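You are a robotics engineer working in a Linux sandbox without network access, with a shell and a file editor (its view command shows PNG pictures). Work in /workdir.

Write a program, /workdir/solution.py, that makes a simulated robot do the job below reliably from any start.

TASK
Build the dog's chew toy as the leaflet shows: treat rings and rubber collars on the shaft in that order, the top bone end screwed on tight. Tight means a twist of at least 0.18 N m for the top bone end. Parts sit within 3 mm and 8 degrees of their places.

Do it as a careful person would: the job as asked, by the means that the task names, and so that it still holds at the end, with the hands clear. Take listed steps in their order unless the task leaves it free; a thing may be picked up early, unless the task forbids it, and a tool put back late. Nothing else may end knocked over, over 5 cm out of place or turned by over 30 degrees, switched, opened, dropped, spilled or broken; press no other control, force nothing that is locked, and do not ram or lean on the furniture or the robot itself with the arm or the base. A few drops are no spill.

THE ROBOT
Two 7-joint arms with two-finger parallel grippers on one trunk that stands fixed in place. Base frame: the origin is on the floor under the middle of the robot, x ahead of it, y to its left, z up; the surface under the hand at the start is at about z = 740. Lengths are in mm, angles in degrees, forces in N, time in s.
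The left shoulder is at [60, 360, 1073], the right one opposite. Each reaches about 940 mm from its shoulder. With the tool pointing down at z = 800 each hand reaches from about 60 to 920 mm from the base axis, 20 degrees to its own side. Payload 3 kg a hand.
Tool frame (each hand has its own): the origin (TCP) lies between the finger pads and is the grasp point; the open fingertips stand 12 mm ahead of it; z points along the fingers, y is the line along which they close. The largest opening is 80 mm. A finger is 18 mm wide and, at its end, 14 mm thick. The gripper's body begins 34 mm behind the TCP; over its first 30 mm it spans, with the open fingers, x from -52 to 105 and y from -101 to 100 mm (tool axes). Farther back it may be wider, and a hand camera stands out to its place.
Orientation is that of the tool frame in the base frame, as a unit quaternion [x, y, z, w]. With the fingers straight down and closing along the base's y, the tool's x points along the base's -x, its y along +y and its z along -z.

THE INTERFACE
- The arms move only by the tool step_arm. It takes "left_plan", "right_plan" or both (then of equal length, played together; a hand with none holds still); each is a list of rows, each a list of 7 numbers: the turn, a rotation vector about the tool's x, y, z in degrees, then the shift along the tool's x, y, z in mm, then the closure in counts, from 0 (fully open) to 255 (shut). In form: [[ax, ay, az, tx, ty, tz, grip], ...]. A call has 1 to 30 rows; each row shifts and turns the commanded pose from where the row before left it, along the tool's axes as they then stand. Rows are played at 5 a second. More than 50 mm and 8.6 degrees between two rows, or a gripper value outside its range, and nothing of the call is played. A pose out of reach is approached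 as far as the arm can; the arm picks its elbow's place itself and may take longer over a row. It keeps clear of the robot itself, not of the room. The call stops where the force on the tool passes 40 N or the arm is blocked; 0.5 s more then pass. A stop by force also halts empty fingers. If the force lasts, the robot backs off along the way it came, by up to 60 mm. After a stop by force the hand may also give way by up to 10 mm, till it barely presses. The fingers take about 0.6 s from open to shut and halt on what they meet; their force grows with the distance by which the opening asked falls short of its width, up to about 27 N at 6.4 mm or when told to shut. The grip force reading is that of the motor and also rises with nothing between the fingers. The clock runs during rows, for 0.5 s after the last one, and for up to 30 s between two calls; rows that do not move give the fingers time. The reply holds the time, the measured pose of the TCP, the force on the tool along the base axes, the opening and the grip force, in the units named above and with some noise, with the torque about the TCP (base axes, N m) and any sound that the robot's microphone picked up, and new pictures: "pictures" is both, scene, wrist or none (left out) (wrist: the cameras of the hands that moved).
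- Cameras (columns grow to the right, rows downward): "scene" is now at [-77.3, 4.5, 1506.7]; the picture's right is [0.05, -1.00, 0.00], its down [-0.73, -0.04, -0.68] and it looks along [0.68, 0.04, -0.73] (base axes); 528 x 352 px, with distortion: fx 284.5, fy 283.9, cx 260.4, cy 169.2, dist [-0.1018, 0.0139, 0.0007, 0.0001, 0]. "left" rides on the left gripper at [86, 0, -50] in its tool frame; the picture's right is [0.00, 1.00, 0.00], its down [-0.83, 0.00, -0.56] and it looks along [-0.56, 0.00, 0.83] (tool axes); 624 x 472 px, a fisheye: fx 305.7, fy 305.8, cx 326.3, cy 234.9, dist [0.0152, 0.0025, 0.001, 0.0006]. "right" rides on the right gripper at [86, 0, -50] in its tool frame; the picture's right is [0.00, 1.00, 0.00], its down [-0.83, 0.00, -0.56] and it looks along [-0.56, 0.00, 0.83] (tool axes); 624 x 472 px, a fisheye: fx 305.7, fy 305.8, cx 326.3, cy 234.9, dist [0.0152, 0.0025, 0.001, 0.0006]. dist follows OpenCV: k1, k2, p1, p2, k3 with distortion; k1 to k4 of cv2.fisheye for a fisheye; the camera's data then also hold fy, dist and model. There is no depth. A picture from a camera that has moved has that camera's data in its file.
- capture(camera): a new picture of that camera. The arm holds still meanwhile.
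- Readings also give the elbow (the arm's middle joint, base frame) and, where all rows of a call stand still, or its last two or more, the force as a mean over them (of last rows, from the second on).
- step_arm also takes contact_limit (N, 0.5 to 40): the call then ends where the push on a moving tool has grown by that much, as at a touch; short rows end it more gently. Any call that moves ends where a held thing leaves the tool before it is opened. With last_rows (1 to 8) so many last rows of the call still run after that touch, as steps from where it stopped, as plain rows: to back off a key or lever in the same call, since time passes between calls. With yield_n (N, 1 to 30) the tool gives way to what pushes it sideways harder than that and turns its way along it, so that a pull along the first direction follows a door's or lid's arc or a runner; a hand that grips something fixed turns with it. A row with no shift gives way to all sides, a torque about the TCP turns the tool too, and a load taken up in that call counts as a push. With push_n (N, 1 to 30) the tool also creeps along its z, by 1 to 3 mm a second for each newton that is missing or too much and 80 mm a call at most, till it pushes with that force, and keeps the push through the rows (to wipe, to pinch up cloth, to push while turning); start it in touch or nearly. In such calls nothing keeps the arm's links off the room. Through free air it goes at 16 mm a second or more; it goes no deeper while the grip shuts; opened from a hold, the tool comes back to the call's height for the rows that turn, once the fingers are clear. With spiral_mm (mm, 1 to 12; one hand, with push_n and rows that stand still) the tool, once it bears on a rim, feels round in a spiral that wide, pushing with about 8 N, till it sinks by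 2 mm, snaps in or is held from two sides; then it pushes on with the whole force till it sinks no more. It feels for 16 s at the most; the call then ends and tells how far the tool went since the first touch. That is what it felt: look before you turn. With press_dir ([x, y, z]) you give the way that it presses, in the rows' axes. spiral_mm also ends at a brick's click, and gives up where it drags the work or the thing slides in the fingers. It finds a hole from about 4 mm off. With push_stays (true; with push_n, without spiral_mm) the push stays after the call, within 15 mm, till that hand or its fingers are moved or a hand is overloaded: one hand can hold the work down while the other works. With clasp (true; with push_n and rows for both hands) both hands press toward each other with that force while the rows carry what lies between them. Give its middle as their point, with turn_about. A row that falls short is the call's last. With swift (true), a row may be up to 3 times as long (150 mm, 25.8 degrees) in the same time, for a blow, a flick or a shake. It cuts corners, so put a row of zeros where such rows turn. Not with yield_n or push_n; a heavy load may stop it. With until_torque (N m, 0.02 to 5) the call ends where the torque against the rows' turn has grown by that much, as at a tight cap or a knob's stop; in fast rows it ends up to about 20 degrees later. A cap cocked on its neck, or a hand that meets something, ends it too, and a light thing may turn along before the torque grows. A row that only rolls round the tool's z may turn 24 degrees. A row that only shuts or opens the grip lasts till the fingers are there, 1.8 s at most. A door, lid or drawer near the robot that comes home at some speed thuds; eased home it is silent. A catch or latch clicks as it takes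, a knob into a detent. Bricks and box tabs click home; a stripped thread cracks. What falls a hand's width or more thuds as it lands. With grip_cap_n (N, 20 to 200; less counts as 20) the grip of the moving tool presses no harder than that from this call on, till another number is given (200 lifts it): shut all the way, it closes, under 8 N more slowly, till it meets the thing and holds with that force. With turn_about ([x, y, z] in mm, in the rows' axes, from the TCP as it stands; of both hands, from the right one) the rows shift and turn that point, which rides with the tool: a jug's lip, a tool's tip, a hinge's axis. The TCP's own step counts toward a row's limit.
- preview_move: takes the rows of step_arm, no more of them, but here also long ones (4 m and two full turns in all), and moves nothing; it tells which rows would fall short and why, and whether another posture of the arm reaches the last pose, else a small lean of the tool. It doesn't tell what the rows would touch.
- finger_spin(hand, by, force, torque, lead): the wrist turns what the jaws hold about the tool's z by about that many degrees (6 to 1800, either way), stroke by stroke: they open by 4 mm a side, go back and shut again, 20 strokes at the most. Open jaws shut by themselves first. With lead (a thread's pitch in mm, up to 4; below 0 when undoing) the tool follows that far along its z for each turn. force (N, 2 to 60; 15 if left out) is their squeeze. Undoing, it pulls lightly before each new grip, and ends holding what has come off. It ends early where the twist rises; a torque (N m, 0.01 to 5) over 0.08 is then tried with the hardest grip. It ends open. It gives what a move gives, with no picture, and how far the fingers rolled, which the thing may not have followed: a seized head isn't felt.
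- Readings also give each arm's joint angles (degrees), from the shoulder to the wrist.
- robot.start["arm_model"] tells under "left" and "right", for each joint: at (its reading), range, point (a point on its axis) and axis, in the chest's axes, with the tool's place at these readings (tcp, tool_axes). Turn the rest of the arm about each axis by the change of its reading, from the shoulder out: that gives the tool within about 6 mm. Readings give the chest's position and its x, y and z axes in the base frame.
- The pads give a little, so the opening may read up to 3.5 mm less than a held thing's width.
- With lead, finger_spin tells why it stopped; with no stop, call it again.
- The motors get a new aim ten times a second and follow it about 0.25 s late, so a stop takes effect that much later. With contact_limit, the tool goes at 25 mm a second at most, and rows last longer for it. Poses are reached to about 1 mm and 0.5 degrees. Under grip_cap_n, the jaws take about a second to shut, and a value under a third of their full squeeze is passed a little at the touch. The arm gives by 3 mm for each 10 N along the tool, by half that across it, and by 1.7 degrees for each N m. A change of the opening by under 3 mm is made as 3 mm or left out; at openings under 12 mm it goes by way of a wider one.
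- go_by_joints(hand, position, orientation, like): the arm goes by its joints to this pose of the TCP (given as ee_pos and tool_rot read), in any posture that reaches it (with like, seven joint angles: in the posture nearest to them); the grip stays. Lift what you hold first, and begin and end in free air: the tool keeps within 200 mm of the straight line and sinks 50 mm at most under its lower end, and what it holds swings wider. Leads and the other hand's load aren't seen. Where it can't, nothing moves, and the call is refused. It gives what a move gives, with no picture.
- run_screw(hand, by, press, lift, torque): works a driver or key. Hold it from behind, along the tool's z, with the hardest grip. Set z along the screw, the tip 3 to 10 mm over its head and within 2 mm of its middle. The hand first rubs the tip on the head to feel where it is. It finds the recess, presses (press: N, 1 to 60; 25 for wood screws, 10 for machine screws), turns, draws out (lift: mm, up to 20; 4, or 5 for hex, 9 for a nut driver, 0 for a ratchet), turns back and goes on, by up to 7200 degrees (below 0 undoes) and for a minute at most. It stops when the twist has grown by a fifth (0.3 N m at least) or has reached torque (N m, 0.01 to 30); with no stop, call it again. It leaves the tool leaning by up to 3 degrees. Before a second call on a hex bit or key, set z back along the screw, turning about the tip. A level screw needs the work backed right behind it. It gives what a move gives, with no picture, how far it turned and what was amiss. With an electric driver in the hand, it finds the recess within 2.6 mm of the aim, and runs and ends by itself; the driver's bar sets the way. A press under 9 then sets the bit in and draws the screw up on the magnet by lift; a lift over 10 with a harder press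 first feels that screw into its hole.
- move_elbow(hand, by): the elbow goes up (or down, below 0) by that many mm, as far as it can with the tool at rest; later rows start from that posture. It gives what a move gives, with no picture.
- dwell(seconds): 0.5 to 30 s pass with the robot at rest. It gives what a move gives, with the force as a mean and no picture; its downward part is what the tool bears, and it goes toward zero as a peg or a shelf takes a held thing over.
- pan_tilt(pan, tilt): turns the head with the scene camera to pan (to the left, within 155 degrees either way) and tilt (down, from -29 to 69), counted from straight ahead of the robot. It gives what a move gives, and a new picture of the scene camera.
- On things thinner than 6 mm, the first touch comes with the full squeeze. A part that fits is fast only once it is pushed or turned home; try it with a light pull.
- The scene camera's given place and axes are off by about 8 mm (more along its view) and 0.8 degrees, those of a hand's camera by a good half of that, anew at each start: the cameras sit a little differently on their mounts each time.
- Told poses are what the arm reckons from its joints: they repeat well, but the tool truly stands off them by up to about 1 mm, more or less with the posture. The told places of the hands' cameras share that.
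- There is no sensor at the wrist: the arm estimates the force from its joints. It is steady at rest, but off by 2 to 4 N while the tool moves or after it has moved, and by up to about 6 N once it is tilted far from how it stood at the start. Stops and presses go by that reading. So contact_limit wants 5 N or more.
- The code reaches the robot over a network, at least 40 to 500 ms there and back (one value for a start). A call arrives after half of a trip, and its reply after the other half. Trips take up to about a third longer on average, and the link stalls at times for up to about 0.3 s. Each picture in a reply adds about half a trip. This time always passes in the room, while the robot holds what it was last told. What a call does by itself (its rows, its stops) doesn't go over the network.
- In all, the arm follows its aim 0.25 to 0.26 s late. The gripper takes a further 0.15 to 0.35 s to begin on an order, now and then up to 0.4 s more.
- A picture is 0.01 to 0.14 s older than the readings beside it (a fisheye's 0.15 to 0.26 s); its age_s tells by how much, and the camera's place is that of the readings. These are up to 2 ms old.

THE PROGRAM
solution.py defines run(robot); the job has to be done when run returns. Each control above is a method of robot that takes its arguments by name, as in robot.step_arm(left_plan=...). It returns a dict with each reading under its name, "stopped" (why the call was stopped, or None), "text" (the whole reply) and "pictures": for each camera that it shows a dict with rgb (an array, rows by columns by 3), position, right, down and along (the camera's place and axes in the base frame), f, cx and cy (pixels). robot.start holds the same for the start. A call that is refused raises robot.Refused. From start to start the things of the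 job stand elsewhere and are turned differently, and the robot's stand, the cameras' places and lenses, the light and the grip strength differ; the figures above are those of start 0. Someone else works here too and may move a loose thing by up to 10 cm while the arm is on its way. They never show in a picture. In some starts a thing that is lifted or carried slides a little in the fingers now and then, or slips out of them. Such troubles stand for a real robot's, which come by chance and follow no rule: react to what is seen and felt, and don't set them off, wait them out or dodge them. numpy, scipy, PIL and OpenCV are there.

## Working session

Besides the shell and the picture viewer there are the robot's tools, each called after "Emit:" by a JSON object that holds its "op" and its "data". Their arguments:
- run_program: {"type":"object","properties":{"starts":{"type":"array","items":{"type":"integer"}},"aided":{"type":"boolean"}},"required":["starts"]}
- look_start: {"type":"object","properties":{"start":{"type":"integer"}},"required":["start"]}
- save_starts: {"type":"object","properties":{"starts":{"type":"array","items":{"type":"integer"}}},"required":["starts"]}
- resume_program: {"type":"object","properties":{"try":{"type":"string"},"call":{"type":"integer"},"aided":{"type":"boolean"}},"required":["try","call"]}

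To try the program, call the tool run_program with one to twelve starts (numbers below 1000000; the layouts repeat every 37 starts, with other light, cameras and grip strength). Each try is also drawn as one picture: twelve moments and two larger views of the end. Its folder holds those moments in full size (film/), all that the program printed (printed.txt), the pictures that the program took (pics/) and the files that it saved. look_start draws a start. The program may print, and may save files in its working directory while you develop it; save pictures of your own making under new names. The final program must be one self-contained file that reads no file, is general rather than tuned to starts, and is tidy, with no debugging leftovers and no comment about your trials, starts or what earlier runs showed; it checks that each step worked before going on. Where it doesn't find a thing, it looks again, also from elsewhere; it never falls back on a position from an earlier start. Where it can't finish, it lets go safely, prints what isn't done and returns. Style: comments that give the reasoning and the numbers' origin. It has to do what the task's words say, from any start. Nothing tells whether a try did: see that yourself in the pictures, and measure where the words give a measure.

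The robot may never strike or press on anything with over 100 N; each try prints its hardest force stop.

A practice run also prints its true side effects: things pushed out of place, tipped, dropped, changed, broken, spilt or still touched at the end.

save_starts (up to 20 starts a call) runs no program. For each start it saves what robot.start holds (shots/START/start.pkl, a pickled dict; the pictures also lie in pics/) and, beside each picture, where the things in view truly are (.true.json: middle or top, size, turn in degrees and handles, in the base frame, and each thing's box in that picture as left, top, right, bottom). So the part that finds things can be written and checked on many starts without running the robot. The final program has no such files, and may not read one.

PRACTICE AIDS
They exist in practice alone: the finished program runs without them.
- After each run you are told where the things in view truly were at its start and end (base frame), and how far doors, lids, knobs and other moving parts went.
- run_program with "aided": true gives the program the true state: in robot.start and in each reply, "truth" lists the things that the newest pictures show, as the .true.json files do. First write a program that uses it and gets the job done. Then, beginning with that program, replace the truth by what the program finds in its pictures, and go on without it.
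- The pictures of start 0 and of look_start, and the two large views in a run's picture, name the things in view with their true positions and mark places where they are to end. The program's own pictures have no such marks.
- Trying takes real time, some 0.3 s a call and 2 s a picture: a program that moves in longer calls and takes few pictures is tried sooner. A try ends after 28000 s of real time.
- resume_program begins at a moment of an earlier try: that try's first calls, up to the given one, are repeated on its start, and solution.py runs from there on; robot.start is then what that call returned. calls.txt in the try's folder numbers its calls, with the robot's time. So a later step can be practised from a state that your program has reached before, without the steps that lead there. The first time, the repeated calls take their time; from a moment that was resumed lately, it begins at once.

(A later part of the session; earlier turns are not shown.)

Emit:
{"op": "run_program", "data": {"starts": [160,111,118,113,105,199,236,273,311,350,389,428], "aided": true}}

```text
start 160: the program ran to its end; ended at 1113 s after 647 calls; force stops 0; side effects: none; picture: runs/032_start160/film.png
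truly, at the start (base frame, mm): bone shaft middle [638.0, 186.0, 819.0], turned -136.0 degrees; rawhide ring middle [742.0, -192.0, 756.0], turned 38.0 degrees; blue rubber collar middle [625.0, 279.0, 759.0], turned -71.0 degrees; sweet potato ring middle [792.0, 101.0, 756.0], turned -88.0 degrees; green rubber collar middle [528.0, -151.0, 759.0], turned 121.0 degrees; sweet potato ring middle [563.0, 91.0, 756.0], turned -125.0 degrees; purple rubber collar middle [566.0, 11.0, 759.0], turned 131.0 degrees; rawhide ring middle [762.0, 200.0, 756.0], turned -20.0 degrees; red rubber collar middle [651.0, -187.0, 759.0], turned 38.0 degrees; top bone end middle [816.0, -43.0, 765.0], turned 108.0 degrees; chew toy parts board middle [684.0, 8.0, 746.0], turned -90.0 degrees; chew toy leaflet middle [980.0, -145.0, 873.0], turned -88.0 degrees
truly, at the end (base frame, mm): bone shaft middle [640.0, 184.0, 819.0], turned 24.0 degrees; rawhide ring middle [640.0, 185.0, 854.0], turned -151.0 degrees; blue rubber collar middle [639.0, 185.0, 794.0], turned 86.0 degrees; sweet potato ring middle [639.0, 185.0, 830.0], turned 55.0 degrees; green rubber collar middle [640.0, 185.0, 818.0], turned -67.0 degrees; sweet potato ring middle [639.0, 185.0, 806.0], turned 71.0 degrees; purple rubber collar middle [640.0, 185.0, 842.0], turned -77.0 degrees; rawhide ring middle [639.0, 184.0, 782.0], turned 116.0 degrees; red rubber collar middle [640.0, 185.0, 866.0], turned -168.0 degrees; top bone end middle [640.0, 184.0, 887.0], turned -163.0 degrees
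truly, parts that move: brown carton front top flap turns from 90 (shut) to 0 (open) degrees: 0 at the start, 0 to 0 on the way, 0 at the end; brown carton left top flap turns from 90 (shut) to 0 (open) degrees: 0 at the start, 0 to 0 on the way, 0 at the end
the rawhide ring is on the shaft
the blue collar is on the shaft
the sweet potato ring is on the shaft
the green collar is on the shaft
the sweet potato ring is on the shaft
the purple collar is on the shaft
the rawhide ring is on the shaft
the red collar is no longer between the fingers
the red collar is on the shaft
the top bone end is not where it was
the top bone end is not where it was
the top bone end is not where it was
the top bone end is not where it was
the top has gone 13 degrees past snug, under 0.66 N m
done: the chew toy is built and its top is tight

start 111: the program ran to its end; ended at 764 s after 465 calls; force stops 0; side effects: none; picture: runs/032_start111/film.png
truly, at the start (base frame, mm): bone shaft middle [635.0, 45.0, 819.0], turned -91.0 degrees; rawhide ring middle [734.0, -167.0, 756.0], turned -116.0 degrees; blue rubber collar middle [546.0, 86.0, 759.0], turned -93.0 degrees; sweet potato ring middle [729.0, 210.0, 756.0], turned 5.0 degrees; green rubber collar middle [558.0, -238.0, 759.0], turned -133.0 degrees; sweet potato ring middle [548.0, -33.0, 756.0], turned 124.0 degrees; purple rubber collar middle [586.0, 190.0, 759.0], turned 94.0 degrees; rawhide ring middle [642.0, -149.0, 756.0], turned 96.0 degrees; red rubber collar middle [721.0, -64.0, 759.0], turned 99.0 degrees; top bone end middle [808.0, -65.0, 765.0], turned -112.0 degrees; chew toy parts board middle [685.0, 44.0, 746.0], turned -91.0 degrees
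truly, at the end (base frame, mm): bone shaft middle [633.0, 45.0, 819.0], turned 78.0 degrees; rawhide ring middle [633.0, 45.0, 854.0], turned 40.0 degrees; blue rubber collar middle [633.0, 45.0, 794.0], turned 86.0 degrees; sweet potato ring middle [633.0, 45.0, 830.0], turned 161.0 degrees; green rubber collar middle [634.0, 45.0, 818.0], turned 42.0 degrees; sweet potato ring middle [633.0, 45.0, 806.0], turned -82.0 degrees; purple rubber collar middle [633.0, 45.0, 842.0], turned -108.0 degrees; rawhide ring middle [633.0, 45.0, 782.0], turned -98.0 degrees; red rubber collar middle [633.0, 45.0, 866.0], turned -84.0 degrees; top bone end middle [633.0, 45.0, 887.0], turned 73.0 degrees
the rawhide ring is on the shaft
the blue collar is on the shaft
the sweet potato ring is on the shaft
the green collar is on the shaft
the sweet potato ring is on the shaft
the purple collar is no longer between the fingers
the purple collar is on the shaft
the rawhide ring is on the shaft
the red collar is on the shaft
the top has gone 18 degrees past snug, under 0.68 N m
done: the chew toy is built and its top is tight

start 118: the program ran to its end; ended at 1007 s after 517 calls; force stops 0; side effects: none; picture: runs/032_start118/film.png
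truly, at the start (base frame, mm): bone shaft middle [631.0, -6.0, 819.0], turned 87.0 degrees; rawhide ring middle [744.0, -221.0, 756.0], turned 128.0 degrees; blue rubber collar middle [530.0, -116.0, 759.0], turned 152.0 degrees; sweet potato ring middle [799.0, 9.0, 756.0], turned 6.0 degrees; green rubber collar middle [592.0, -235.0, 759.0], turned 96.0 degrees; sweet potato ring middle [528.0, 101.0, 756.0], turned -79.0 degrees; purple rubber collar middle [630.0, 205.0, 759.0], turned -61.0 degrees; rawhide ring middle [796.0, 85.0, 756.0], turned -172.0 degrees; red rubber collar middle [832.0, -84.0, 759.0], turned -147.0 degrees; top bone end middle [654.0, 84.0, 765.0], turned -178.0 degrees; chew toy parts board middle [681.0, -85.0, 746.0], turned -91.0 degrees
truly, at the end (base frame, mm): bone shaft middle [633.0, -6.0, 819.0], turned -107.0 degrees; rawhide ring middle [634.0, -6.0, 854.0], turned -80.0 degrees; blue rubber collar middle [633.0, -6.0, 794.0], turned -63.0 degrees; sweet potato ring middle [634.0, -6.0, 830.0], turned 171.0 degrees; green rubber collar middle [633.0, -6.0, 818.0], turned -141.0 degrees; sweet potato ring middle [634.0, -6.0, 806.0], turned 93.0 degrees; purple rubber collar middle [634.0, -6.0, 842.0], turned 92.0 degrees; rawhide ring middle [633.0, -6.0, 782.0], turned 10.0 degrees; red rubber collar middle [634.0, -6.0, 866.0], turned 6.0 degrees; top bone end middle [633.0, -6.0, 887.0], turned -115.0 degrees
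truly, parts that move: brown carton back top flap turns from 90 (shut) to 0 (open) degrees: 0 at the start, 0 to 0 on the way, 0 at the end; brown carton right top flap turns from 90 (shut) to 0 (open) degrees: -0 at the start, -0 to -0 on the way, -0 at the end
the rawhide ring is on the shaft
the blue collar is on the shaft
the sweet potato ring is on the shaft
the green collar is not where it was
the green collar is no longer between the fingers
the green collar is on the shaft
the sweet potato ring is on the shaft
the purple collar is on the shaft
the rawhide ring is on the shaft
the red collar is on the shaft
the top has gone 17 degrees past snug, under 0.70 N m
done: the chew toy is built and its top is tight

start 113: the program ran to its end; ended at 1044 s after 547 calls; force stops 0; side effects: none; picture: runs/032_start113/film.png
truly, at the start (base frame, mm): bone shaft middle [635.0, -70.0, 819.0], turned -90.0 degrees; rawhide ring middle [643.0, -284.0, 756.0], turned 28.0 degrees; blue rubber collar middle [547.0, -63.0, 759.0], turned 173.0 degrees; sweet potato ring middle [809.0, 73.0, 756.0], turned 32.0 degrees; green rubber collar middle [627.0, 22.0, 759.0], turned -55.0 degrees; sweet potato ring middle [551.0, -251.0, 756.0], turned 146.0 degrees; purple rubber collar middle [558.0, 144.0, 759.0], turned -177.0 degrees; rawhide ring middle [722.0, 67.0, 756.0], turned 74.0 degrees; red rubber collar middle [718.0, -57.0, 759.0], turned 41.0 degrees; top bone end middle [794.0, -171.0, 765.0], turned -32.0 degrees; chew toy parts board middle [685.0, -70.0, 746.0], turned -90.0 degrees
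truly, at the end (base frame, mm): bone shaft middle [625.0, 2.0, 819.0], turned 175.0 degrees; rawhide ring middle [625.0, 2.0, 854.0], turned -70.0 degrees; blue rubber collar middle [626.0, 2.0, 794.0], turned 61.0 degrees; sweet potato ring middle [625.0, 2.0, 830.0], turned -67.0 degrees; green rubber collar middle [625.0, 1.0, 818.0], turned -124.0 degrees; sweet potato ring middle [625.0, 1.0, 806.0], turned 52.0 degrees; purple rubber collar middle [625.0, 2.0, 842.0], turned 82.0 degrees; rawhide ring middle [626.0, 2.0, 782.0], turned -19.0 degrees; red rubber collar middle [625.0, 2.0, 866.0], turned -52.0 degrees; top bone end middle [625.0, 2.0, 887.0], turned -10.0 degrees; chew toy parts board middle [685.0, -70.0, 746.0], turned -90.0 degrees
the rawhide ring is on the shaft
the blue collar is on the shaft
the sweet potato ring is on the shaft
the green collar is on the shaft
the sweet potato ring is on the shaft
the purple collar is on the shaft
the rawhide ring is on the shaft
the red collar is on the shaft
the top bone end is not where it was
the shaft is not to be seen standing on its board
the right arm falls short of its goal
the right arm falls short of its goal
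the right arm falls short of its goal
the right arm falls short of its goal
the right arm falls short of its goal
the right arm falls short of its goal
the right arm falls short of its goal
the right arm falls short of its goal
not done: stand the toy upright

start 105: the program ran to its end; ended at 741 s after 434 calls; force stops 0; side effects: none; picture: runs/032_start105/film.png
truly, at the start (base frame, mm): bone shaft middle [635.0, 80.0, 819.0], turned -90.0 degrees; rawhide ring middle [786.0, -102.0, 756.0], turned 151.0 degrees; blue rubber collar middle [622.0, 272.0, 759.0], turned -27.0 degrees; sweet potato ring middle [727.0, 294.0, 756.0], turned -157.0 degrees; green rubber collar middle [570.0, -166.0, 759.0], turned 168.0 degrees; sweet potato ring middle [541.0, -24.0, 756.0], turned 54.0 degrees; purple rubber collar middle [583.0, 371.0, 759.0], turned 139.0 degrees; rawhide ring middle [793.0, 200.0, 756.0], turned -5.0 degrees; red rubber collar middle [808.0, 60.0, 759.0], turned 0.0 degrees; top bone end middle [718.0, -1.0, 765.0], turned -85.0 degrees; chew toy parts board middle [685.0, 80.0, 746.0], turned -90.0 degrees; chew toy leaflet middle [1015.0, -75.0, 873.0], turned -92.0 degrees
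truly, at the end (base frame, mm): bone shaft middle [634.0, 81.0, 819.0], turned 87.0 degrees; rawhide ring middle [634.0, 81.0, 854.0], turned -43.0 degrees; blue rubber collar middle [634.0, 82.0, 794.0], turned 145.0 degrees; sweet potato ring middle [634.0, 81.0, 830.0], turned 8.0 degrees; green rubber collar middle [634.0, 81.0, 818.0], turned -37.0 degrees; sweet potato ring middle [634.0, 81.0, 806.0], turned -108.0 degrees; purple rubber collar middle [634.0, 81.0, 842.0], turned -68.0 degrees; rawhide ring middle [634.0, 81.0, 782.0], turned 167.0 degrees; red rubber collar middle [634.0, 81.0, 866.0], turned 168.0 degrees; top bone end middle [634.0, 81.0, 887.0], turned 82.0 degrees
the rawhide ring is on the shaft
the blue collar is on the shaft
the sweet potato ring is on the shaft
the green collar is on the shaft
the sweet potato ring is on the shaft
the purple collar is on the shaft
the rawhide ring is on the shaft
the red collar is on the shaft
the top has gone 19 degrees past snug, under 0.68 N m
done: the chew toy is built and its top is tight

start 199: the program ran to its end; ended at 945 s after 512 calls; force stops 0; side effects: none; picture: runs/032_start199/film.png
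truly, at the start (base frame, mm): bone shaft middle [638.0, -59.0, 819.0], turned -91.0 degrees; rawhide ring middle [819.0, -67.0, 756.0], turned -144.0 degrees; blue rubber collar middle [546.0, 58.0, 759.0], turned 22.0 degrees; sweet potato ring middle [665.0, 142.0, 756.0], turned -57.0 degrees; green rubber collar middle [559.0, -332.0, 759.0], turned -4.0 degrees; sweet potato ring middle [529.0, -73.0, 756.0], turned -58.0 degrees; purple rubber collar middle [572.0, -145.0, 759.0], turned -91.0 degrees; rawhide ring middle [800.0, 88.0, 756.0], turned 73.0 degrees; red rubber collar middle [783.0, -230.0, 759.0], turned 90.0 degrees; top bone end middle [714.0, 3.0, 765.0], turned -66.0 degrees; chew toy parts board middle [688.0, -60.0, 746.0], turned -91.0 degrees
truly, at the end (base frame, mm): bone shaft middle [639.0, -60.0, 819.0], turned 83.0 degrees; rawhide ring middle [638.0, -60.0, 782.0], turned 27.0 degrees; blue rubber collar middle [638.0, -60.0, 794.0], turned -150.0 degrees; sweet potato ring middle [638.0, -60.0, 830.0], turned 119.0 degrees; green rubber collar middle [639.0, -60.0, 818.0], turned -169.0 degrees; sweet potato ring middle [639.0, -60.0, 806.0], turned 140.0 degrees; purple rubber collar middle [639.0, -60.0, 842.0], turned 77.0 degrees; rawhide ring middle [639.0, -60.0, 854.0], turned -115.0 degrees; red rubber collar middle [639.0, -60.0, 866.0], turned -96.0 degrees; top bone end middle [639.0, -60.0, 887.0], turned 85.0 degrees
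truly, parts that move: brown carton back top flap turns from 90 (shut) to 0 (open) degrees: 0 at the start, 0 to 0 on the way, 0 at the end
the rawhide ring is on the shaft
the blue collar is on the shaft
the sweet potato ring is on the shaft
the green collar is no longer between the fingers
the green collar is on the shaft
the sweet potato ring is on the shaft
the purple collar is on the shaft
the rawhide ring is on the shaft
the red collar is on the shaft
the top bone end is not where it was
the top has gone 20 degrees past snug, under 0.65 N m
done: the chew toy is built and its top is tight

start 236: the program ran to its end; ended at 953 s after 471 calls; force stops 0; side effects: none; picture: runs/032_start236/film.png
truly, at the start (base frame, mm): bone shaft middle [638.0, -59.0, 819.0], turned -91.0 degrees; rawhide ring middle [819.0, -66.0, 756.0], turned -144.0 degrees; blue rubber collar middle [546.0, 58.0, 759.0], turned 22.0 degrees; sweet potato ring middle [665.0, 143.0, 756.0], turned -57.0 degrees; green rubber collar middle [559.0, -332.0, 759.0], turned -4.0 degrees; sweet potato ring middle [529.0, -73.0, 756.0], turned -58.0 degrees; purple rubber collar middle [572.0, -144.0, 759.0], turned -91.0 degrees; rawhide ring middle [800.0, 88.0, 756.0], turned 73.0 degrees; red rubber collar middle [783.0, -230.0, 759.0], turned 90.0 degrees; top bone end middle [714.0, 4.0, 765.0], turned -66.0 degrees; chew toy parts board middle [688.0, -60.0, 746.0], turned -91.0 degrees
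truly, at the end (base frame, mm): bone shaft middle [638.0, -59.0, 819.0], turned 79.0 degrees; rawhide ring middle [638.0, -60.0, 782.0], turned 30.0 degrees; blue rubber collar middle [639.0, -59.0, 794.0], turned -153.0 degrees; sweet potato ring middle [638.0, -59.0, 830.0], turned 115.0 degrees; green rubber collar middle [638.0, -59.0, 818.0], turned -178.0 degrees; sweet potato ring middle [638.0, -59.0, 806.0], turned 140.0 degrees; purple rubber collar middle [638.0, -60.0, 842.0], turned 74.0 degrees; rawhide ring middle [638.0, -60.0, 854.0], turned -117.0 degrees; red rubber collar middle [638.0, -60.0, 866.0], turned -99.0 degrees; top bone end middle [638.0, -59.0, 887.0], turned 81.0 degrees
truly, parts that move: brown carton back top flap turns from 90 (shut) to 0 (open) degrees: 0 at the start, 0 to 0 on the way, 0 at the end
the rawhide ring is not where it was
the rawhide ring is on the shaft
the blue collar is on the shaft
the sweet potato ring is on the shaft
the green collar is on the shaft
the sweet potato ring is on the shaft
the purple collar is on the shaft
the rawhide ring is on the shaft
the red collar is on the shaft
the top has gone 11 degrees past snug, under 0.63 N m
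done: the chew toy is built and its top is tight

start 273: the program ran to its end; ended at 1173 s after 618 calls; force stops 1, the hardest at 40 N; side effects: none; picture: runs/032_start273/film.png
truly, at the start (base frame, mm): bone shaft middle [638.0, -59.0, 819.0], turned -91.0 degrees; rawhide ring middle [819.0, -66.0, 756.0], turned -144.0 degrees; blue rubber collar middle [546.0, 58.0, 759.0], turned 22.0 degrees; sweet potato ring middle [665.0, 143.0, 756.0], turned -57.0 degrees; green rubber collar middle [559.0, -332.0, 759.0], turned -4.0 degrees; sweet potato ring middle [529.0, -73.0, 756.0], turned -58.0 degrees; purple rubber collar middle [572.0, -144.0, 759.0], turned -91.0 degrees; rawhide ring middle [800.0, 88.0, 756.0], turned 73.0 degrees; red rubber collar middle [783.0, -230.0, 759.0], turned 90.0 degrees; top bone end middle [714.0, 4.0, 765.0], turned -66.0 degrees; chew toy parts board middle [688.0, -60.0, 746.0], turned -91.0 degrees
truly, at the end (base frame, mm): bone shaft middle [639.0, -58.0, 819.0], turned 83.0 degrees; rawhide ring middle [639.0, -58.0, 782.0], turned 24.0 degrees; blue rubber collar middle [638.0, -58.0, 794.0], turned -161.0 degrees; sweet potato ring middle [639.0, -58.0, 830.0], turned 119.0 degrees; green rubber collar middle [639.0, -58.0, 818.0], turned -177.0 degrees; sweet potato ring middle [638.0, -58.0, 806.0], turned 141.0 degrees; purple rubber collar middle [638.0, -58.0, 842.0], turned 78.0 degrees; rawhide ring middle [639.0, -58.0, 854.0], turned -111.0 degrees; red rubber collar middle [639.0, -58.0, 866.0], turned -102.0 degrees; top bone end middle [639.0, -58.0, 887.0], turned 86.0 degrees
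truly, parts that move: brown carton back top flap turns from 90 (shut) to 0 (open) degrees: 0 at the start, 0 to 0 on the way, 0 at the end; brown carton front top flap turns from 90 (shut) to 0 (open) degrees: 0 at the start, 0 to 0 on the way, 0 at the end
the rawhide ring is on the shaft
the blue collar is no longer between the fingers
the blue collar is on the shaft
the sweet potato ring is on the shaft
the green collar is on the shaft
the sweet potato ring is on the shaft
the purple collar is on the shaft
the rawhide ring is on the shaft
the red collar is no longer between the fingers
the red collar is on the shaft
the top bone end is not where it was
the top bone end is not where it was
the top has gone 17 degrees past snug, under 0.68 N m
done: the chew toy is built and its top is tight

start 311: the program ran to its end; ended at 861 s after 499 calls; force stops 0; side effects: none; picture: runs/032_start311/film.png
truly, at the start (base frame, mm): bone shaft middle [631.0, 89.0, 819.0], turned 85.0 degrees; rawhide ring middle [670.0, -135.0, 756.0], turned 61.0 degrees; blue rubber collar middle [539.0, 286.0, 759.0], turned 62.0 degrees; sweet potato ring middle [789.0, 154.0, 756.0], turned 56.0 degrees; green rubber collar middle [533.0, -12.0, 759.0], turned 16.0 degrees; sweet potato ring middle [547.0, 135.0, 756.0], turned 73.0 degrees; purple rubber collar middle [609.0, 276.0, 759.0], turned -88.0 degrees; rawhide ring middle [736.0, 250.0, 756.0], turned -163.0 degrees; red rubber collar middle [803.0, -86.0, 759.0], turned 30.0 degrees; top bone end middle [813.0, 60.0, 765.0], turned -158.0 degrees; chew toy parts board middle [685.0, 78.0, 746.0], turned -88.0 degrees; chew toy leaflet middle [1002.0, -46.0, 873.0], turned -89.0 degrees
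truly, at the end (base frame, mm): bone shaft middle [633.0, 89.0, 819.0], turned -91.0 degrees; rawhide ring middle [632.0, 89.0, 854.0], turned -132.0 degrees; blue rubber collar middle [632.0, 89.0, 794.0], turned -125.0 degrees; sweet potato ring middle [632.0, 89.0, 830.0], turned -130.0 degrees; green rubber collar middle [632.0, 89.0, 818.0], turned 165.0 degrees; sweet potato ring middle [632.0, 89.0, 806.0], turned -96.0 degrees; purple rubber collar middle [632.0, 89.0, 842.0], turned 77.0 degrees; rawhide ring middle [632.0, 90.0, 782.0], turned -16.0 degrees; red rubber collar middle [632.0, 89.0, 866.0], turned -163.0 degrees; top bone end middle [633.0, 89.0, 887.0], turned -93.0 degrees
the rawhide ring is no longer between the fingers
the rawhide ring is on the shaft
the blue collar is on the shaft
the sweet potato ring is on the shaft
the green collar is on the shaft
the sweet potato ring is on the shaft
the purple collar is on the shaft
the rawhide ring is on the shaft
the red collar is on the shaft
the top has gone 18 degrees past snug, under 0.60 N m
done: the chew toy is built and its top is tight

start 350: the program ran to its end; ended at 938 s after 517 calls; force stops 0; side effects: none; picture: runs/032_start350/film.png
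truly, at the start (base frame, mm): bone shaft middle [681.0, -65.0, 819.0], turned 85.0 degrees; rawhide ring middle [771.0, -82.0, 756.0], turned 117.0 degrees; blue rubber collar middle [607.0, 53.0, 759.0], turned -79.0 degrees; sweet potato ring middle [849.0, 34.0, 756.0], turned 17.0 degrees; green rubber collar middle [590.0, -185.0, 759.0], turned -68.0 degrees; sweet potato ring middle [632.0, -270.0, 756.0], turned 72.0 degrees; purple rubber collar middle [583.0, -30.0, 759.0], turned 27.0 degrees; rawhide ring middle [757.0, 31.0, 756.0], turned -154.0 degrees; red rubber collar middle [838.0, -274.0, 759.0], turned 50.0 degrees; top bone end middle [801.0, -173.0, 765.0], turned 177.0 degrees; chew toy parts board middle [730.0, -79.0, 746.0], turned -87.0 degrees
truly, at the end (base frame, mm): bone shaft middle [681.0, -65.0, 819.0], turned -97.0 degrees; rawhide ring middle [681.0, -66.0, 782.0], turned -71.0 degrees; blue rubber collar middle [681.0, -65.0, 794.0], turned 111.0 degrees; sweet potato ring middle [681.0, -65.0, 806.0], turned -162.0 degrees; green rubber collar middle [681.0, -65.0, 818.0], turned 108.0 degrees; sweet potato ring middle [681.0, -65.0, 830.0], turned -108.0 degrees; purple rubber collar middle [681.0, -65.0, 842.0], turned -145.0 degrees; rawhide ring middle [681.0, -65.0, 854.0], turned -6.0 degrees; red rubber collar middle [681.0, -65.0, 866.0], turned -128.0 degrees; top bone end middle [681.0, -65.0, 887.0], turned 92.0 degrees
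the rawhide ring is on the shaft
the blue collar is no longer between the fingers
the blue collar is on the shaft
the sweet potato ring is no longer between the fingers
the sweet potato ring is on the shaft
the green collar is on the shaft
the sweet potato ring is on the shaft
the purple collar is on the shaft
the rawhide ring is on the shaft
the red collar is on the shaft
the top has gone 11 degrees past snug, under 0.60 N m
done: the chew toy is built and its top is tight

start 389: the program ran to its end; ended at 867 s after 543 calls; force stops 0; side effects: none; picture: runs/032_start389/film.png
truly, at the start (base frame, mm): bone shaft middle [685.0, 30.0, 819.0], turned -90.0 degrees; rawhide ring middle [843.0, -192.0, 756.0], turned -131.0 degrees; blue rubber collar middle [607.0, 52.0, 759.0], turned 30.0 degrees; sweet potato ring middle [723.0, 174.0, 756.0], turned -45.0 degrees; green rubber collar middle [642.0, -255.0, 759.0], turned -142.0 degrees; sweet potato ring middle [580.0, -179.0, 756.0], turned 116.0 degrees; purple rubber collar middle [640.0, 252.0, 759.0], turned -176.0 degrees; rawhide ring middle [843.0, 245.0, 756.0], turned -8.0 degrees; red rubber collar middle [731.0, -136.0, 759.0], turned 96.0 degrees; top bone end middle [835.0, 148.0, 765.0], turned -131.0 degrees; chew toy parts board middle [735.0, 30.0, 746.0], turned -90.0 degrees
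truly, at the end (base frame, mm): bone shaft middle [684.0, 34.0, 819.0], turned -104.0 degrees; rawhide ring middle [684.0, 34.0, 854.0], turned -139.0 degrees; blue rubber collar middle [684.0, 34.0, 794.0], turned 25.0 degrees; sweet potato ring middle [684.0, 34.0, 806.0], turned -57.0 degrees; green rubber collar middle [684.0, 34.0, 818.0], turned -145.0 degrees; sweet potato ring middle [684.0, 34.0, 830.0], turned 101.0 degrees; purple rubber collar middle [684.0, 34.0, 842.0], turned 159.0 degrees; rawhide ring middle [684.0, 34.0, 782.0], turned -16.0 degrees; red rubber collar middle [684.0, 34.0, 866.0], turned 73.0 degrees; top bone end middle [684.0, 34.0, 887.0], turned -32.0 degrees
the rawhide ring is not where it was
the rawhide ring is on the shaft
the blue collar is on the shaft
the sweet potato ring is on the shaft
the green collar is on the shaft
the sweet potato ring is on the shaft
the purple collar is on the shaft
the rawhide ring is on the shaft
the red collar is on the shaft
the top has gone 2 degrees past snug, under 0.24 N m
the top has gone 13 degrees past snug, under 0.66 N m
done: the chew toy is built and its top is tight

start 428: the program ran to its end; ended at 909 s after 550 calls; force stops 0; side effects: none; picture: runs/032_start428/film.png
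truly, at the start (base frame, mm): bone shaft middle [639.0, -56.0, 819.0], turned -87.0 degrees; rawhide ring middle [795.0, -143.0, 756.0], turned 55.0 degrees; blue rubber collar middle [547.0, 89.0, 759.0], turned 89.0 degrees; sweet potato ring middle [813.0, 31.0, 756.0], turned 135.0 degrees; green rubber collar middle [608.0, -345.0, 759.0], turned 53.0 degrees; sweet potato ring middle [540.0, -8.0, 756.0], turned -169.0 degrees; purple rubber collar middle [572.0, -128.0, 759.0], turned 123.0 degrees; rawhide ring middle [760.0, 160.0, 756.0], turned -69.0 degrees; red rubber collar middle [811.0, -53.0, 759.0], turned -91.0 degrees; top bone end middle [643.0, 41.0, 765.0], turned -17.0 degrees; chew toy parts board middle [689.0, -54.0, 746.0], turned -87.0 degrees
truly, at the end (base frame, mm): bone shaft middle [643.0, -53.0, 819.0], turned 69.0 degrees; rawhide ring middle [643.0, -52.0, 782.0], turned -150.0 degrees; blue rubber collar middle [644.0, -52.0, 794.0], turned -115.0 degrees; sweet potato ring middle [643.0, -52.0, 830.0], turned -59.0 degrees; green rubber collar middle [643.0, -53.0, 818.0], turned -144.0 degrees; sweet potato ring middle [643.0, -52.0, 806.0], turned 9.0 degrees; purple rubber collar middle [643.0, -53.0, 842.0], turned -87.0 degrees; rawhide ring middle [643.0, -53.0, 854.0], turned 88.0 degrees; red rubber collar middle [643.0, -53.0, 866.0], turned 60.0 degrees; top bone end middle [643.0, -53.0, 887.0], turned 69.0 degrees
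truly, parts that move: brown carton back top flap turns from 90 (shut) to 0 (open) degrees: 0 at the start, 0 to 0 on the way, 0 at the end
the rawhide ring is not where it was
the rawhide ring is on the shaft
the blue collar is on the shaft
the sweet potato ring is on the shaft
the green collar is on the shaft
the sweet potato ring is on the shaft
the purple collar is on the shaft
the rawhide ring is on the shaft
the red collar is on the shaft
the top bone end is not where it was
the top has gone 13 degrees past snug, under 0.72 N m
done: the chew toy is built and its top is tight
```

```bash
cd /workdir; for s in 113 160 199 273 428; do echo "=== $s"; grep -n -B7 "!! the top bone end is not where" runs/032_start$s/log.txt | grep -v -E "^\-\-$" | grep -E "confirm|search|see_toy|grip_top|approach" | cut -c1-170; done
```

```text
=== 113
840- 763.4 c435      see_toy right
841- 763.4 c436        confirm top@[632.9 -75.9 874. ] y75.6 t0.0 v59 [8] slack=[6]
842- 763.4 c436          search top@[625.6 -70.7 873.9] y0.9 t0.1 [v59] 0.3
=== 160
576- 484.5 c310      approach right top@[770. -44. 752.] y108.7 t0.0 grip(c0 gap48.0 [ 0.   0.  18.5] y-0.0 t0.0)
579- 490.8 c315        confirm top@[770. -44. 752.] y108.7 t0.0 v53 [17]
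580- 490.8 c315          search top@[784.6 -36.2 752. ] y38.3 t0.0 [v53] 0.26
628- 550.6 c342      approach right top@[764.6 -42.5 752. ] y107.3 t0.0 grip(c0 gap48.0 [ 0.   0.  18.5] y-0.0 t0.0)
631- 556.7 c347        confirm top@[764.6 -42.5 752. ] y107.3 t0.0 v62 [17]
632- 556.7 c347          search top@[779.2 -30.8 752. ] y28.4 t0.0 [v62] 0.26
679- 613.3 c373      approach right top@[764.5 -24.1 752. ] y105.5 t0.0 grip(c0 gap48.0 [ 0.   0.  18.5] y-0.0 t0.0)
682- 619.9 c378        confirm top@[764.5 -24.1 752. ] y105.5 t0.0 v71 [17]
683- 619.9 c378          search top@[776.5 -34.4 752. ] y58.4 t0.0 [v71] 0.32
730- 675.6 c404      approach right top@[765.2 -34.9 752. ] y103.8 t0.0 grip(c0 gap48.0 [ 0.   0.  18.5] y-0.0 t0.0)
733- 681.7 c409        confirm top@[765.2 -34.9 752. ] y103.8 t0.0 v80 [17]
734- 681.7 c409          search top@[781.9 -41.1 752. ] y132.2 t0.0 [v80] 0.38
=== 199
549- 501.4 c288      approach left top@[757.7  46.6 752. ] y114.0 t0.0 grip(c0 gap48.0 [ 0.   0.  18.5] y180.0 t0.0)
552- 507.4 c293        confirm top@[757.7  46.6 752. ] y114.0 t0.0 v51 [17]
553- 507.4 c293          search top@[743.9  44.7 752. ] y112.7 t0.0 [v51] 0.19
=== 273
616- 578.0 c321      approach left top@[757.1  47.  752. ] y114.0 t0.0 grip(c0 gap48.0 [ 0.   0.  18.5] y180.0 t0.0)
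619- 584.0 c326        confirm top@[757.1  47.  752. ] y114.0 t0.0 v59 [17]
620- 584.0 c326          search top@[743.   31.2 752. ] y148.2 t0.0 [v59] 0.38
730- 730.1 c400      approach left top@[767.7  29.4 752. ] y111.7 t0.0 grip(c0 gap48.0 [ 0.   0.  18.5] y180.0 t0.0)
733- 736.0 c405        confirm top@[767.7  29.4 752. ] y111.7 t0.0 v75 [17]
734- 736.0 c405          search top@[752.2  24.8 752. ] y134.7 t0.0 [v75] 0.4
=== 428
601- 493.6 c318        confirm top@[642.4  41.  752. ] y163.4 t0.0 v53 [17]
602- 493.6 c318          search top@[642.3  40.7 752. ] y163.7 t0.0 [v53] 0.64
604- 495.0 c320        confirm top@[642.3  40.7 752. ] y163.7 t0.0 v54 [17]
605- 495.0 c320          search top@[638.3  39.1 752. ] y167.0 t0.0 [v54] 0.38grep: warning: stray \ before -
grep: warning: stray \ before -
grep: warning: stray \ before -
grep: warning: stray \ before -
grep: warning: stray \ before -
grep: warning: stray \ before -
grep: warning: stray \ before -
grep: warning: stray \ before -
grep: warning: stray \ before -
grep: warning: stray \ before -
```

```bash
cd /workdir; n=$(grep -n "put_back" runs/032_start113/log.txt | head -1 | cut -d: -f1); sed -n "$n,+130p" runs/032_start113/log.txt | cut -c1-190
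```

```text
 743.1 c425    put_back right
 744.8 c426      left.travel [ 420.  500. 1030.] y-0.0 t0.0
 751.0 c428        ->  q[-10, -26, -11, 151, -5, 54, -17] sw-5 
 751.0 c428      carry_toy right [635.8 -70.1 752. ] y90.0 t0.0
 754.5 c430      stand_toy right 874.00
 754.5 c431        confirm_hold right v58
 754.5 c431          search top@[636.8 -69.3 889.6] y74.1 t0.4 [v58] 0.29
 754.5 c431          search top@[633.  -75.4 892.6] y75.5 t22.9 [v58] 0.45
 754.5 c431          ->  [ 7.   1.  14.6] y-2.6 t22.5 err[-1.5 -1.6  2.5] yaw-11.5 truetilt1 
 754.5 c431        right.set_down 874.00
 758.3 c432          right.feel_to [634.7 -75.9 894.1] y73.1 t22.1
 758.3 c433            STOP stopped in row 5 (right hand): the force on the tool changed by as much as was asked; the commanded pose now lies on the row's line, as far along as the tool got
 760.0 c433            -> True [634.3 -75.4 897.2] y73.1 t22.2 F[-0.9, 1.2, -4.0] M[-0.18, -0.2, -0.06] gap32.4 gf37.1 q[15, 25, 11, 116, 28, 28, -73] sw-2 w2 
 760.0 c433          right.set_fingers 50.00
 760.0 c434            TEXT heard: thud
 761.9 c434            ->  [634.3 -75.4 897.2] y73.1 t22.2 F[-0.9, 1.0, -0.8] M[-0.2, -0.22, 0.05] gap49.5 gf0.2 q[15, 25, 11, 116, 28, 28, -73] sw-2 w2 
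 763.4 c435          ->  [634.3 -75.3 942.1] y73.1 t22.2 F[-0.9, 0.8, -2.4] M[-0.12, -0.28, -0.13] gap49.5 gf0.1 q[15, 20, 10, 116, 26, 32, -70] sw-1 w2 
 763.4 c435      see_toy right
 763.4 c436        confirm top@[632.9 -75.9 874. ] y75.6 t0.0 v59 [8] slack=[6]
 763.4 c436          search top@[625.6 -70.7 873.9] y0.9 t0.1 [v59] 0.3
 763.4 c436          !! the top bone end is not where it was
 763.4 c436        !! the top bone end is not where it was
 763.4 c436      !! the top bone end is not where it was
 763.4 c436    !! the top bone end is not where it was
 763.4 c436  stand_back
 763.4 c436  look_around 0
 763.4 c436    survey 0
 763.4 c436      right.travel [ 690. -110. 1005.] y-60.0 t0.0
 768.8 c437        ->  q[42, 28, -24, 92, 12, 63, 74] sw13 
 768.8 c438      right.travel [ 680. -270. 1005.] y90.0 t0.0
 773.8 c439        ->  q[14, 17, -6, 106, 2, 57, -83] sw2 
 773.8 c440      right.travel [ 600. -200. 1005.] y-0.0 t8.0
 777.6 c441        ->  q[26, 4, -9, 126, -2, 42, 19] sw1 
 777.6 c442      right.travel [ 420. -500. 1030.] y-0.0 t0.0
 780.8 c443        ->  q[9, -29, -30, 151, -17, 56, -8] sw-15 
 780.8 c443      left.travel [ 690.  110. 1005.] y60.0 t0.0
 784.2 c444        ->  q[11, 26, 13, 92, -7, 62, 86] sw-6 
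 784.2 c445      left.travel [ 680.  270. 1005.] y-90.0 t0.0
 789.2 c446        ->  q[-18, 19, 29, 106, -11, 58, -75] sw-10 
 789.2 c447      left.travel [ 600.  200. 1005.] y-0.0 t8.0
 793.0 c448        ->  q[-7, 4, 24, 127, -6, 42, 21] sw-2 
 793.0 c449      -> [6]  
 793.0 c449    locate [6]
 793.0 c449      -> False count 8 
                    shaft@[635.8 -70.1 752. ] y90.0 t0.0 q0.97 err[-97.2 -75.1  42. ] yaw-9.0 truetilt90
                    top@[632.9 -75.9 874. ] y75.6 t0.0 q0.91 err[-167.1  -91.9  110. ] yaw-23.4 truetilt90 cpu22
 793.0 c449    survey 1
 793.0 c449      left.travel [ 420.  500. 1030.] y-0.0 t0.0
 817.8 c450        ->  q[-24, -25, 2, 151, 2, 54, -23] sw1 
 817.8 c450      right.travel [ 620. -170. 1065.] y-60.0 t0.0
 820.7 c451        ->  q[21, 8, -3, 109, 0, 63, 79] sw0 
 820.7 c452      right.travel [ 610. -330. 1065.] y90.0 t0.0
 825.7 c453        ->  q[8, 1, -5, 119, 0, 60, -87] sw0 
 825.7 c454      right.travel [ 530. -260. 1065.] y-0.0 t8.0
 829.5 c455        ->  q[10, -15, 2, 138, -1, 49, 13] sw1 
 829.5 c456      right.travel [ 420. -500. 1030.] y-0.0 t0.0
 832.1 c457        ->  q[-4, -27, -17, 151, -9, 54, -14] sw-8 
 832.1 c457      left.travel [ 620.  170. 1065.] y60.0 t0.0
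 835.1 c458        ->  q[-12, 10, 32, 109, -6, 63, 83] sw-6 
 835.1 c459      left.travel [ 610.  330. 1065.] y-90.0 t0.0
 840.1 c460        ->  q[-25, 1, 28, 118, 0, 61, -86] sw-0 
 840.1 c461      left.travel [ 530.  260. 1065.] y-0.0 t8.0
 843.9 c462        ->  q[-32, -20, 43, 138, 16, 51, 0] sw15 
 843.9 c463      -> [6]  
 843.9 c463    locate [6]
 843.9 c463      -> False count 8 
                    shaft@[635.8 -70.1 752. ] y90.0 t0.0 q0.97 err[-97.2 -75.1  42. ] yaw-9.0 truetilt90
                    top@[632.9 -75.9 874. ] y75.6 t0.0 q0.91 err[-167.1  -91.9  110. ] yaw-23.4 truetilt90 cpu23
 843.9 c463    survey 2
 843.9 c463      left.travel [ 420.  500. 1030.] y-0.0 t0.0
 869.8 c464        ->  q[-40, -27, 19, 151, 10, 55, -30] sw9 
 869.8 c464      right.travel [ 720.  -60. 1035.] y-60.0 t0.0
 873.5 c465        ->  q[20, 35, 6, 73, -4, 72, 86] sw-4 
 873.5 c466      right.travel [ 710. -220. 1035.] y90.0 t0.0
 878.5 c467        ->  q[-9, 24, 25, 94, -11, 64, -71] sw-11 
 878.5 c468      right.travel [ 630. -150. 1035.] y-0.0 t8.0
 882.3 c469        ->  q[3, 9, 18, 115, -7, 49, 26] sw-3 
 882.3 c470      right.travel [ 420. -500. 1030.] y-0.0 t0.0
 885.9 c471        ->  q[-15, -26, -7, 151, -4, 54, -19] sw-3 
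 885.9 c471      left.travel [ 720.   60. 1035.] y60.0 t0.0
 889.7 c472        ->  q[-3, 41, 40, 73, -26, 75, 97] sw-29 
 889.7 c473      left.travel [ 710.  220. 1035.] y-90.0 t0.0
 894.7 c474        ->  q[-39, 42, 67, 92, -40, 74, -55] sw-43 
 894.7 c475      left.travel [ 630.  150. 1035.] y-0.0 t8.0
 898.5 c476        ->  q[-38, 17, 62, 114, -23, 52, 36] sw-17 
 898.5 c477      -> [6]  
 898.5 c477    locate [6]
 898.5 c477      -> False count 8 
                    shaft@[635.8 -70.1 752. ] y90.0 t0.0 q0.97 err[-97.2 -75.1  42. ] yaw-9.0 truetilt90
                    top@[632.9 -75.9 874. ] y75.6 t0.0 q0.91 err[-167.1  -91.9  110. ] yaw-23.4 truetilt90 cpu22
 898.5 c477    raise_toy toy@[668.2  -5.6 776.7] y7.5 t89.8
 898.5 c477      left.travel [ 420.  500. 1030.] y-0.0 t0.0
 931.9 c478        ->  q[-54, -30, 32, 151, 18, 57, -36] sw17 
 931.9 c478      right.travel [722.    2.8 821.6] y9.0 t1.8
 938.7 c481        ->  q[20, 57, 14, 69, -16, 57, 27] sw-14 
 938.7 c481      take right toy@[668.2  -5.6 776.7] y7.5 t89.8 grip(c0 gap72.0 [ 0.   0.  54.5] y-85.0 t90.0)
 938.7 c481        right.feel_to [722.    2.8 786.6] y9.0 t1.8 limit=7
 941.4 c482          -> False [722.1   3.1 786.2] y8.9 t1.6 F[0.2, -0.1, 0.9] M[-0.24, -0.14, 0.03] gap71.4 gf0.0 q[20, 60, 13, 68, -16, 54, 28] sw-14 w-65 
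 941.4 c482        right.sink_to [722.    2.8 776.6] y9.0 t1.8
 945.8 c486          ->  [722.    3.4 777.2] y9.1 t1.6 F[-0.9, 0.4, 0.4] M[-0.21, -0.19, 0.16] gap71.4 gf0.0 q[20, 62, 13, 67, -16, 54, 28] sw-14 w-65 
 945.8 c486        right.set_fingers 0.00
 947.9 c487          ->  [721.9   3.3 777.2] y9.1 t1.6 F[-1.0, 0.4, 0.4] M[-0.18, -0.18, 0.18] gap48.4 gf36.9 q[20, 62, 13, 67, -16, 54, 28] sw-14 w-65 
 947.9 c487        ->  [721.9   3.3 777.2] y9.1 t1.6 F[-1.0, 0.4, 0.4] M[-0.18, -0.18, 0.18] gap48.4 gf36.9 q[20, 62, 13, 67, -16, 54, 28] sw-14 w-65 
 947.9 c487      right.travel [625.    0.  876.5] y90.0 t90.0
 960.4 c491        ->  q[-46, 99, 75, 111, 11, 24, -117] sw-90 
 960.4 c492      confirm_hold right v78
 960.4 c492        search toy@[625.2   0.1 820.7] y174.8 t0.5 [v78] 0.69
 960.4 c492        search toy@[625.3   0.1 820.7] y174.9 t0.6 [v78] 0.74
 960.4 c492        ->  [55.8 -0.3  0.1] y5.8 t89.4  
 963.0 c493      grip_top left
 963.0 c493        left.travel [ 625.6    0.4 1003.1] y-0.0 t0.0
 966.9 c494          ->  q[-11, 37, 55, 93, -33, 67, 52] sw-33 
 966.9 c494        see_toy left
 966.9 c495          confirm top@[625.6   0.4 942.6] y-0.0 t0.0 v79 [8] slack=[6]
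 966.9 c495            search top@[626.4  -0.3 942.3] y-10.4 t0.3 [v79] 0.93
 966.9 c495            -> 8.97 top@[626.4  -0.3 942.3] y-10.4 t0.3 err[ 0.4 -0.4  0.3] yaw0.6 truetilt1 
 966.9 c495          base_under_top v79 820.64
 966.9 c495            search shaft@[625.7  -0.1 820.6] y172.3 t0.0 [v79] 0.77
 966.9 c495            -> shaft@[625.7  -0.1 820.6] y172.3 t0.0  
 966.9 c495          ->  shaft@[625.7  -0.1 820.6] y172.3 t0.0 err[ 0.7 -1.1 -0.4] yaw-2.7 truetilt1 top top@[626.4  -0.3 942.3] y-10.4 t0.3 err[ 0.4 -0.4  0.3] yaw0.6 truetilt1 rel -3 
 966.9 c495        take left top@[626.4  -0.3 942.3] y-10.4 t0.0 grip(c0 gap48.0 [ 0.   0.  18.5] y-0.0 t0.0)
 966.9 c495          left.feel_to [626.4  -0.3 970.8] y-10.4 t0.0 limit=7
 971.5 c496            -> False [626.2  -0.2 972.3] y-10.4 t0.4 F[1.1, 0.1, -1.1] M[-0.29, 0.28, -0.08] gap59.3 gf0.0 q[-12, 40, 55, 94, -35, 64, 42] sw-35 w67 
 971.5 c496          left.sink_to [626.4  -0.3 960.8] y-10.4 t0.0
 975.8 c500            ->  [626.5  -0.9 960. ] y-10.4 t0.4 F[-1.8, 0.8, -1.3] M[-0.32, -0.19, 0.03] gap59.3 gf0.0 q[-11, 41, 54, 95, -36, 63, 43] sw-35 w67 
 975.8 c500          left.set_fingers 0.00
 978.1 c501            ->  [626.5  -0.9 960.2] y-10.4 t0.2 F[-1.5, 0.9, -1.0] M[-0.07, -0.24, -0.04] gap33.5 gf37.5 q[-11, 41, 54, 95, -36, 64, 43] sw-35 w67 
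 978.1 c501          ->  [626.5  -0.9 960.2] y-10.4 t0.2 F[-1.5, 0.9, -1.0] M[-0.07, -0.24, -0.04] gap33.5 gf37.5 q[-11, 41, 54, 95, -36, 64, 43] sw-35 w67 
 978.1 c501        -> left  
 978.1 c501      right.withdraw
 978.1 c501        right.set_fingers 62.40
```

```bash
cd /workdir; n=$(grep -n "978.1 c501      right.withdraw" runs/032_start113/log.txt | head -1 | cut -d: -f1); sed -n "$n,+48p" runs/032_start113/log.txt | cut -c1-190; python3 - <<'E'
import cv2,numpy as np
L=[('113',58),('428',53),('428',54),('160',53),('199',51),('273',59)]
ims=[cv2.imread(f'/workdir/runs/032_start{s}/v{n:03d}.png') for s,n in L]
cv2.imwrite('/workdir/v/m.png',np.vstack([np.hstack(ims[:3]),np.hstack(ims[3:])]))
E
```

```text
 978.1 c501      right.withdraw
 978.1 c501        right.set_fingers 62.40
 980.2 c502          ->  [625.1   0.3 875.7] y90.3 t89.4 F[1.2, 1.3, 0.1] M[-0.11, -0.31, 0.28] gap62.4 gf0.1 q[-45, 98, 75, 111, 13, 25, -118] sw-89 w13 
 981.9 c503        ->  [625.5 -70.4 875.4] y90.2 t89.4 F[1.6, 1.8, 0.5] M[-0.25, -0.13, 0.3] gap62.4 gf0.0 q[-51, 86, 70, 114, 29, 34, -128] sw-75 w18 
 981.9 c503      stand_toy left 874.00
 981.9 c504        confirm_hold left v80
 981.9 c504          search top@[626.1  -0.6 941.6] y-10.3 t0.5 [v80] 0.93
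 981.9 c504          search top@[626.1  -0.6 941.7] y-10.1 t0.4 [v80] 0.92
 981.9 c504          ->  [ 0.6  0.2 17.5] y-0.2 t0.3 err[0.  0.3 0.6] yaw0.7 truetilt1 
 981.9 c504        left.set_down 874.00
 981.9 c504          left.feel_to [626.6  -1.  895.5] y-10.4 t0.2
 987.3 c505            -> False [626.5  -0.7 896.7] y-10.4 t0.2 F[-1.4, 1.2, -0.6] M[-0.23, -0.15, 0.14] gap33.5 gf37.1 q[-9, 46, 50, 96, -41, 58, 45] sw-37 w67 
 987.3 c505          left.feel_to [626.6  -1.  890. ] y-10.4 t0.2 step=1.20 limit=5
 989.4 c506            -> False [626.6  -1.3 892.2] y-10.4 t0.5 F[-2.7, 2.8, 1.2] M[-0.19, -0.21, 0.06] gap33.5 gf37.3 q[-8, 46, 50, 96, -41, 58, 46] sw-37 w67 
 989.4 c506          left.set_fingers 50.00
 992.2 c507            ->  [626.9  -1.  889.7] y-10.4 t0.1 F[-0.7, 1.8, -2.2] M[-0.49, 0.0, 0.1] gap49.5 gf0.1 q[-8, 46, 50, 96, -41, 57, 45] sw-37 w67 
 993.7 c508          ->  [626.3  -1.7 934.5] y-10.4 t0.2 F[-0.6, 0.4, -0.9] M[-0.05, 0.01, -0.12] gap49.5 gf0.0 q[-10, 43, 53, 96, -38, 61, 44] sw-36 w67 
 993.7 c508    !! the shaft is not to be seen standing on its board
 993.7 c508  stand_back
 993.7 c508    right.withdraw
 993.7 c508      right.set_fingers 76.40
 995.6 c509        ->  [625.5 -70.4 875.4] y90.3 t89.4 F[1.4, 2.1, 0.8] M[-0.31, -0.06, 0.37] gap76.4 gf0.1 q[-51, 86, 70, 114, 29, 34, -128] sw-74 w18 
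 997.3 c510      ->  [ 625.5 -139.9  874.6] y90.3 t89.4 F[0.9, 2.7, 1.1] M[-0.43, -0.07, 0.22] gap76.4 gf0.1 q[-59, 83, 68, 115, 27, 41, -127] sw-71 w24 
 997.3 c510  look_around 1
 997.3 c510    survey 1
 997.3 c510      left.travel [ 420.  500. 1030.] y-0.0 t0.0
1002.3 c512        ->  q[-137, 51, 121, 148, -45, 71, 14] sw-46 
1002.3 c513      JOINTS left [-26.5, -26.1, 5.3, 151.3, 2.7, 54.4, -23.4]
1007.9 c513      right.travel [ 620. -170. 1065.] y-60.0 t0.0
1018.0 c519        !! the right arm falls short of its goal
1018.0 c519      !! the right arm falls short of its goal
1018.0 c519    !! the right arm falls short of its goal
1018.0 c519  stand_back
1018.0 c519  look_around 2
1018.0 c519    survey 2
1018.0 c519      right.travel [ 720.  -60. 1035.] y-60.0 t0.0
1021.5 c523        !! the right arm falls short of its goal
1021.5 c523      !! the right arm falls short of its goal
1021.5 c523    !! the right arm falls short of its goal
1021.5 c523  stand_back
1021.5 c523  look_around 3
1021.5 c523    survey 0
1021.5 c523      right.travel [ 690. -110. 1005.] y-60.0 t0.0
1025.1 c527        !! the right arm falls short of its goal
1025.1 c527      !! the right arm falls short of its goal
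1025.1 c527    !! the right arm falls short of its goal
1025.1 c527  stand_back
1025.1 c527  look_around 4
1025.1 c527    survey 1
```

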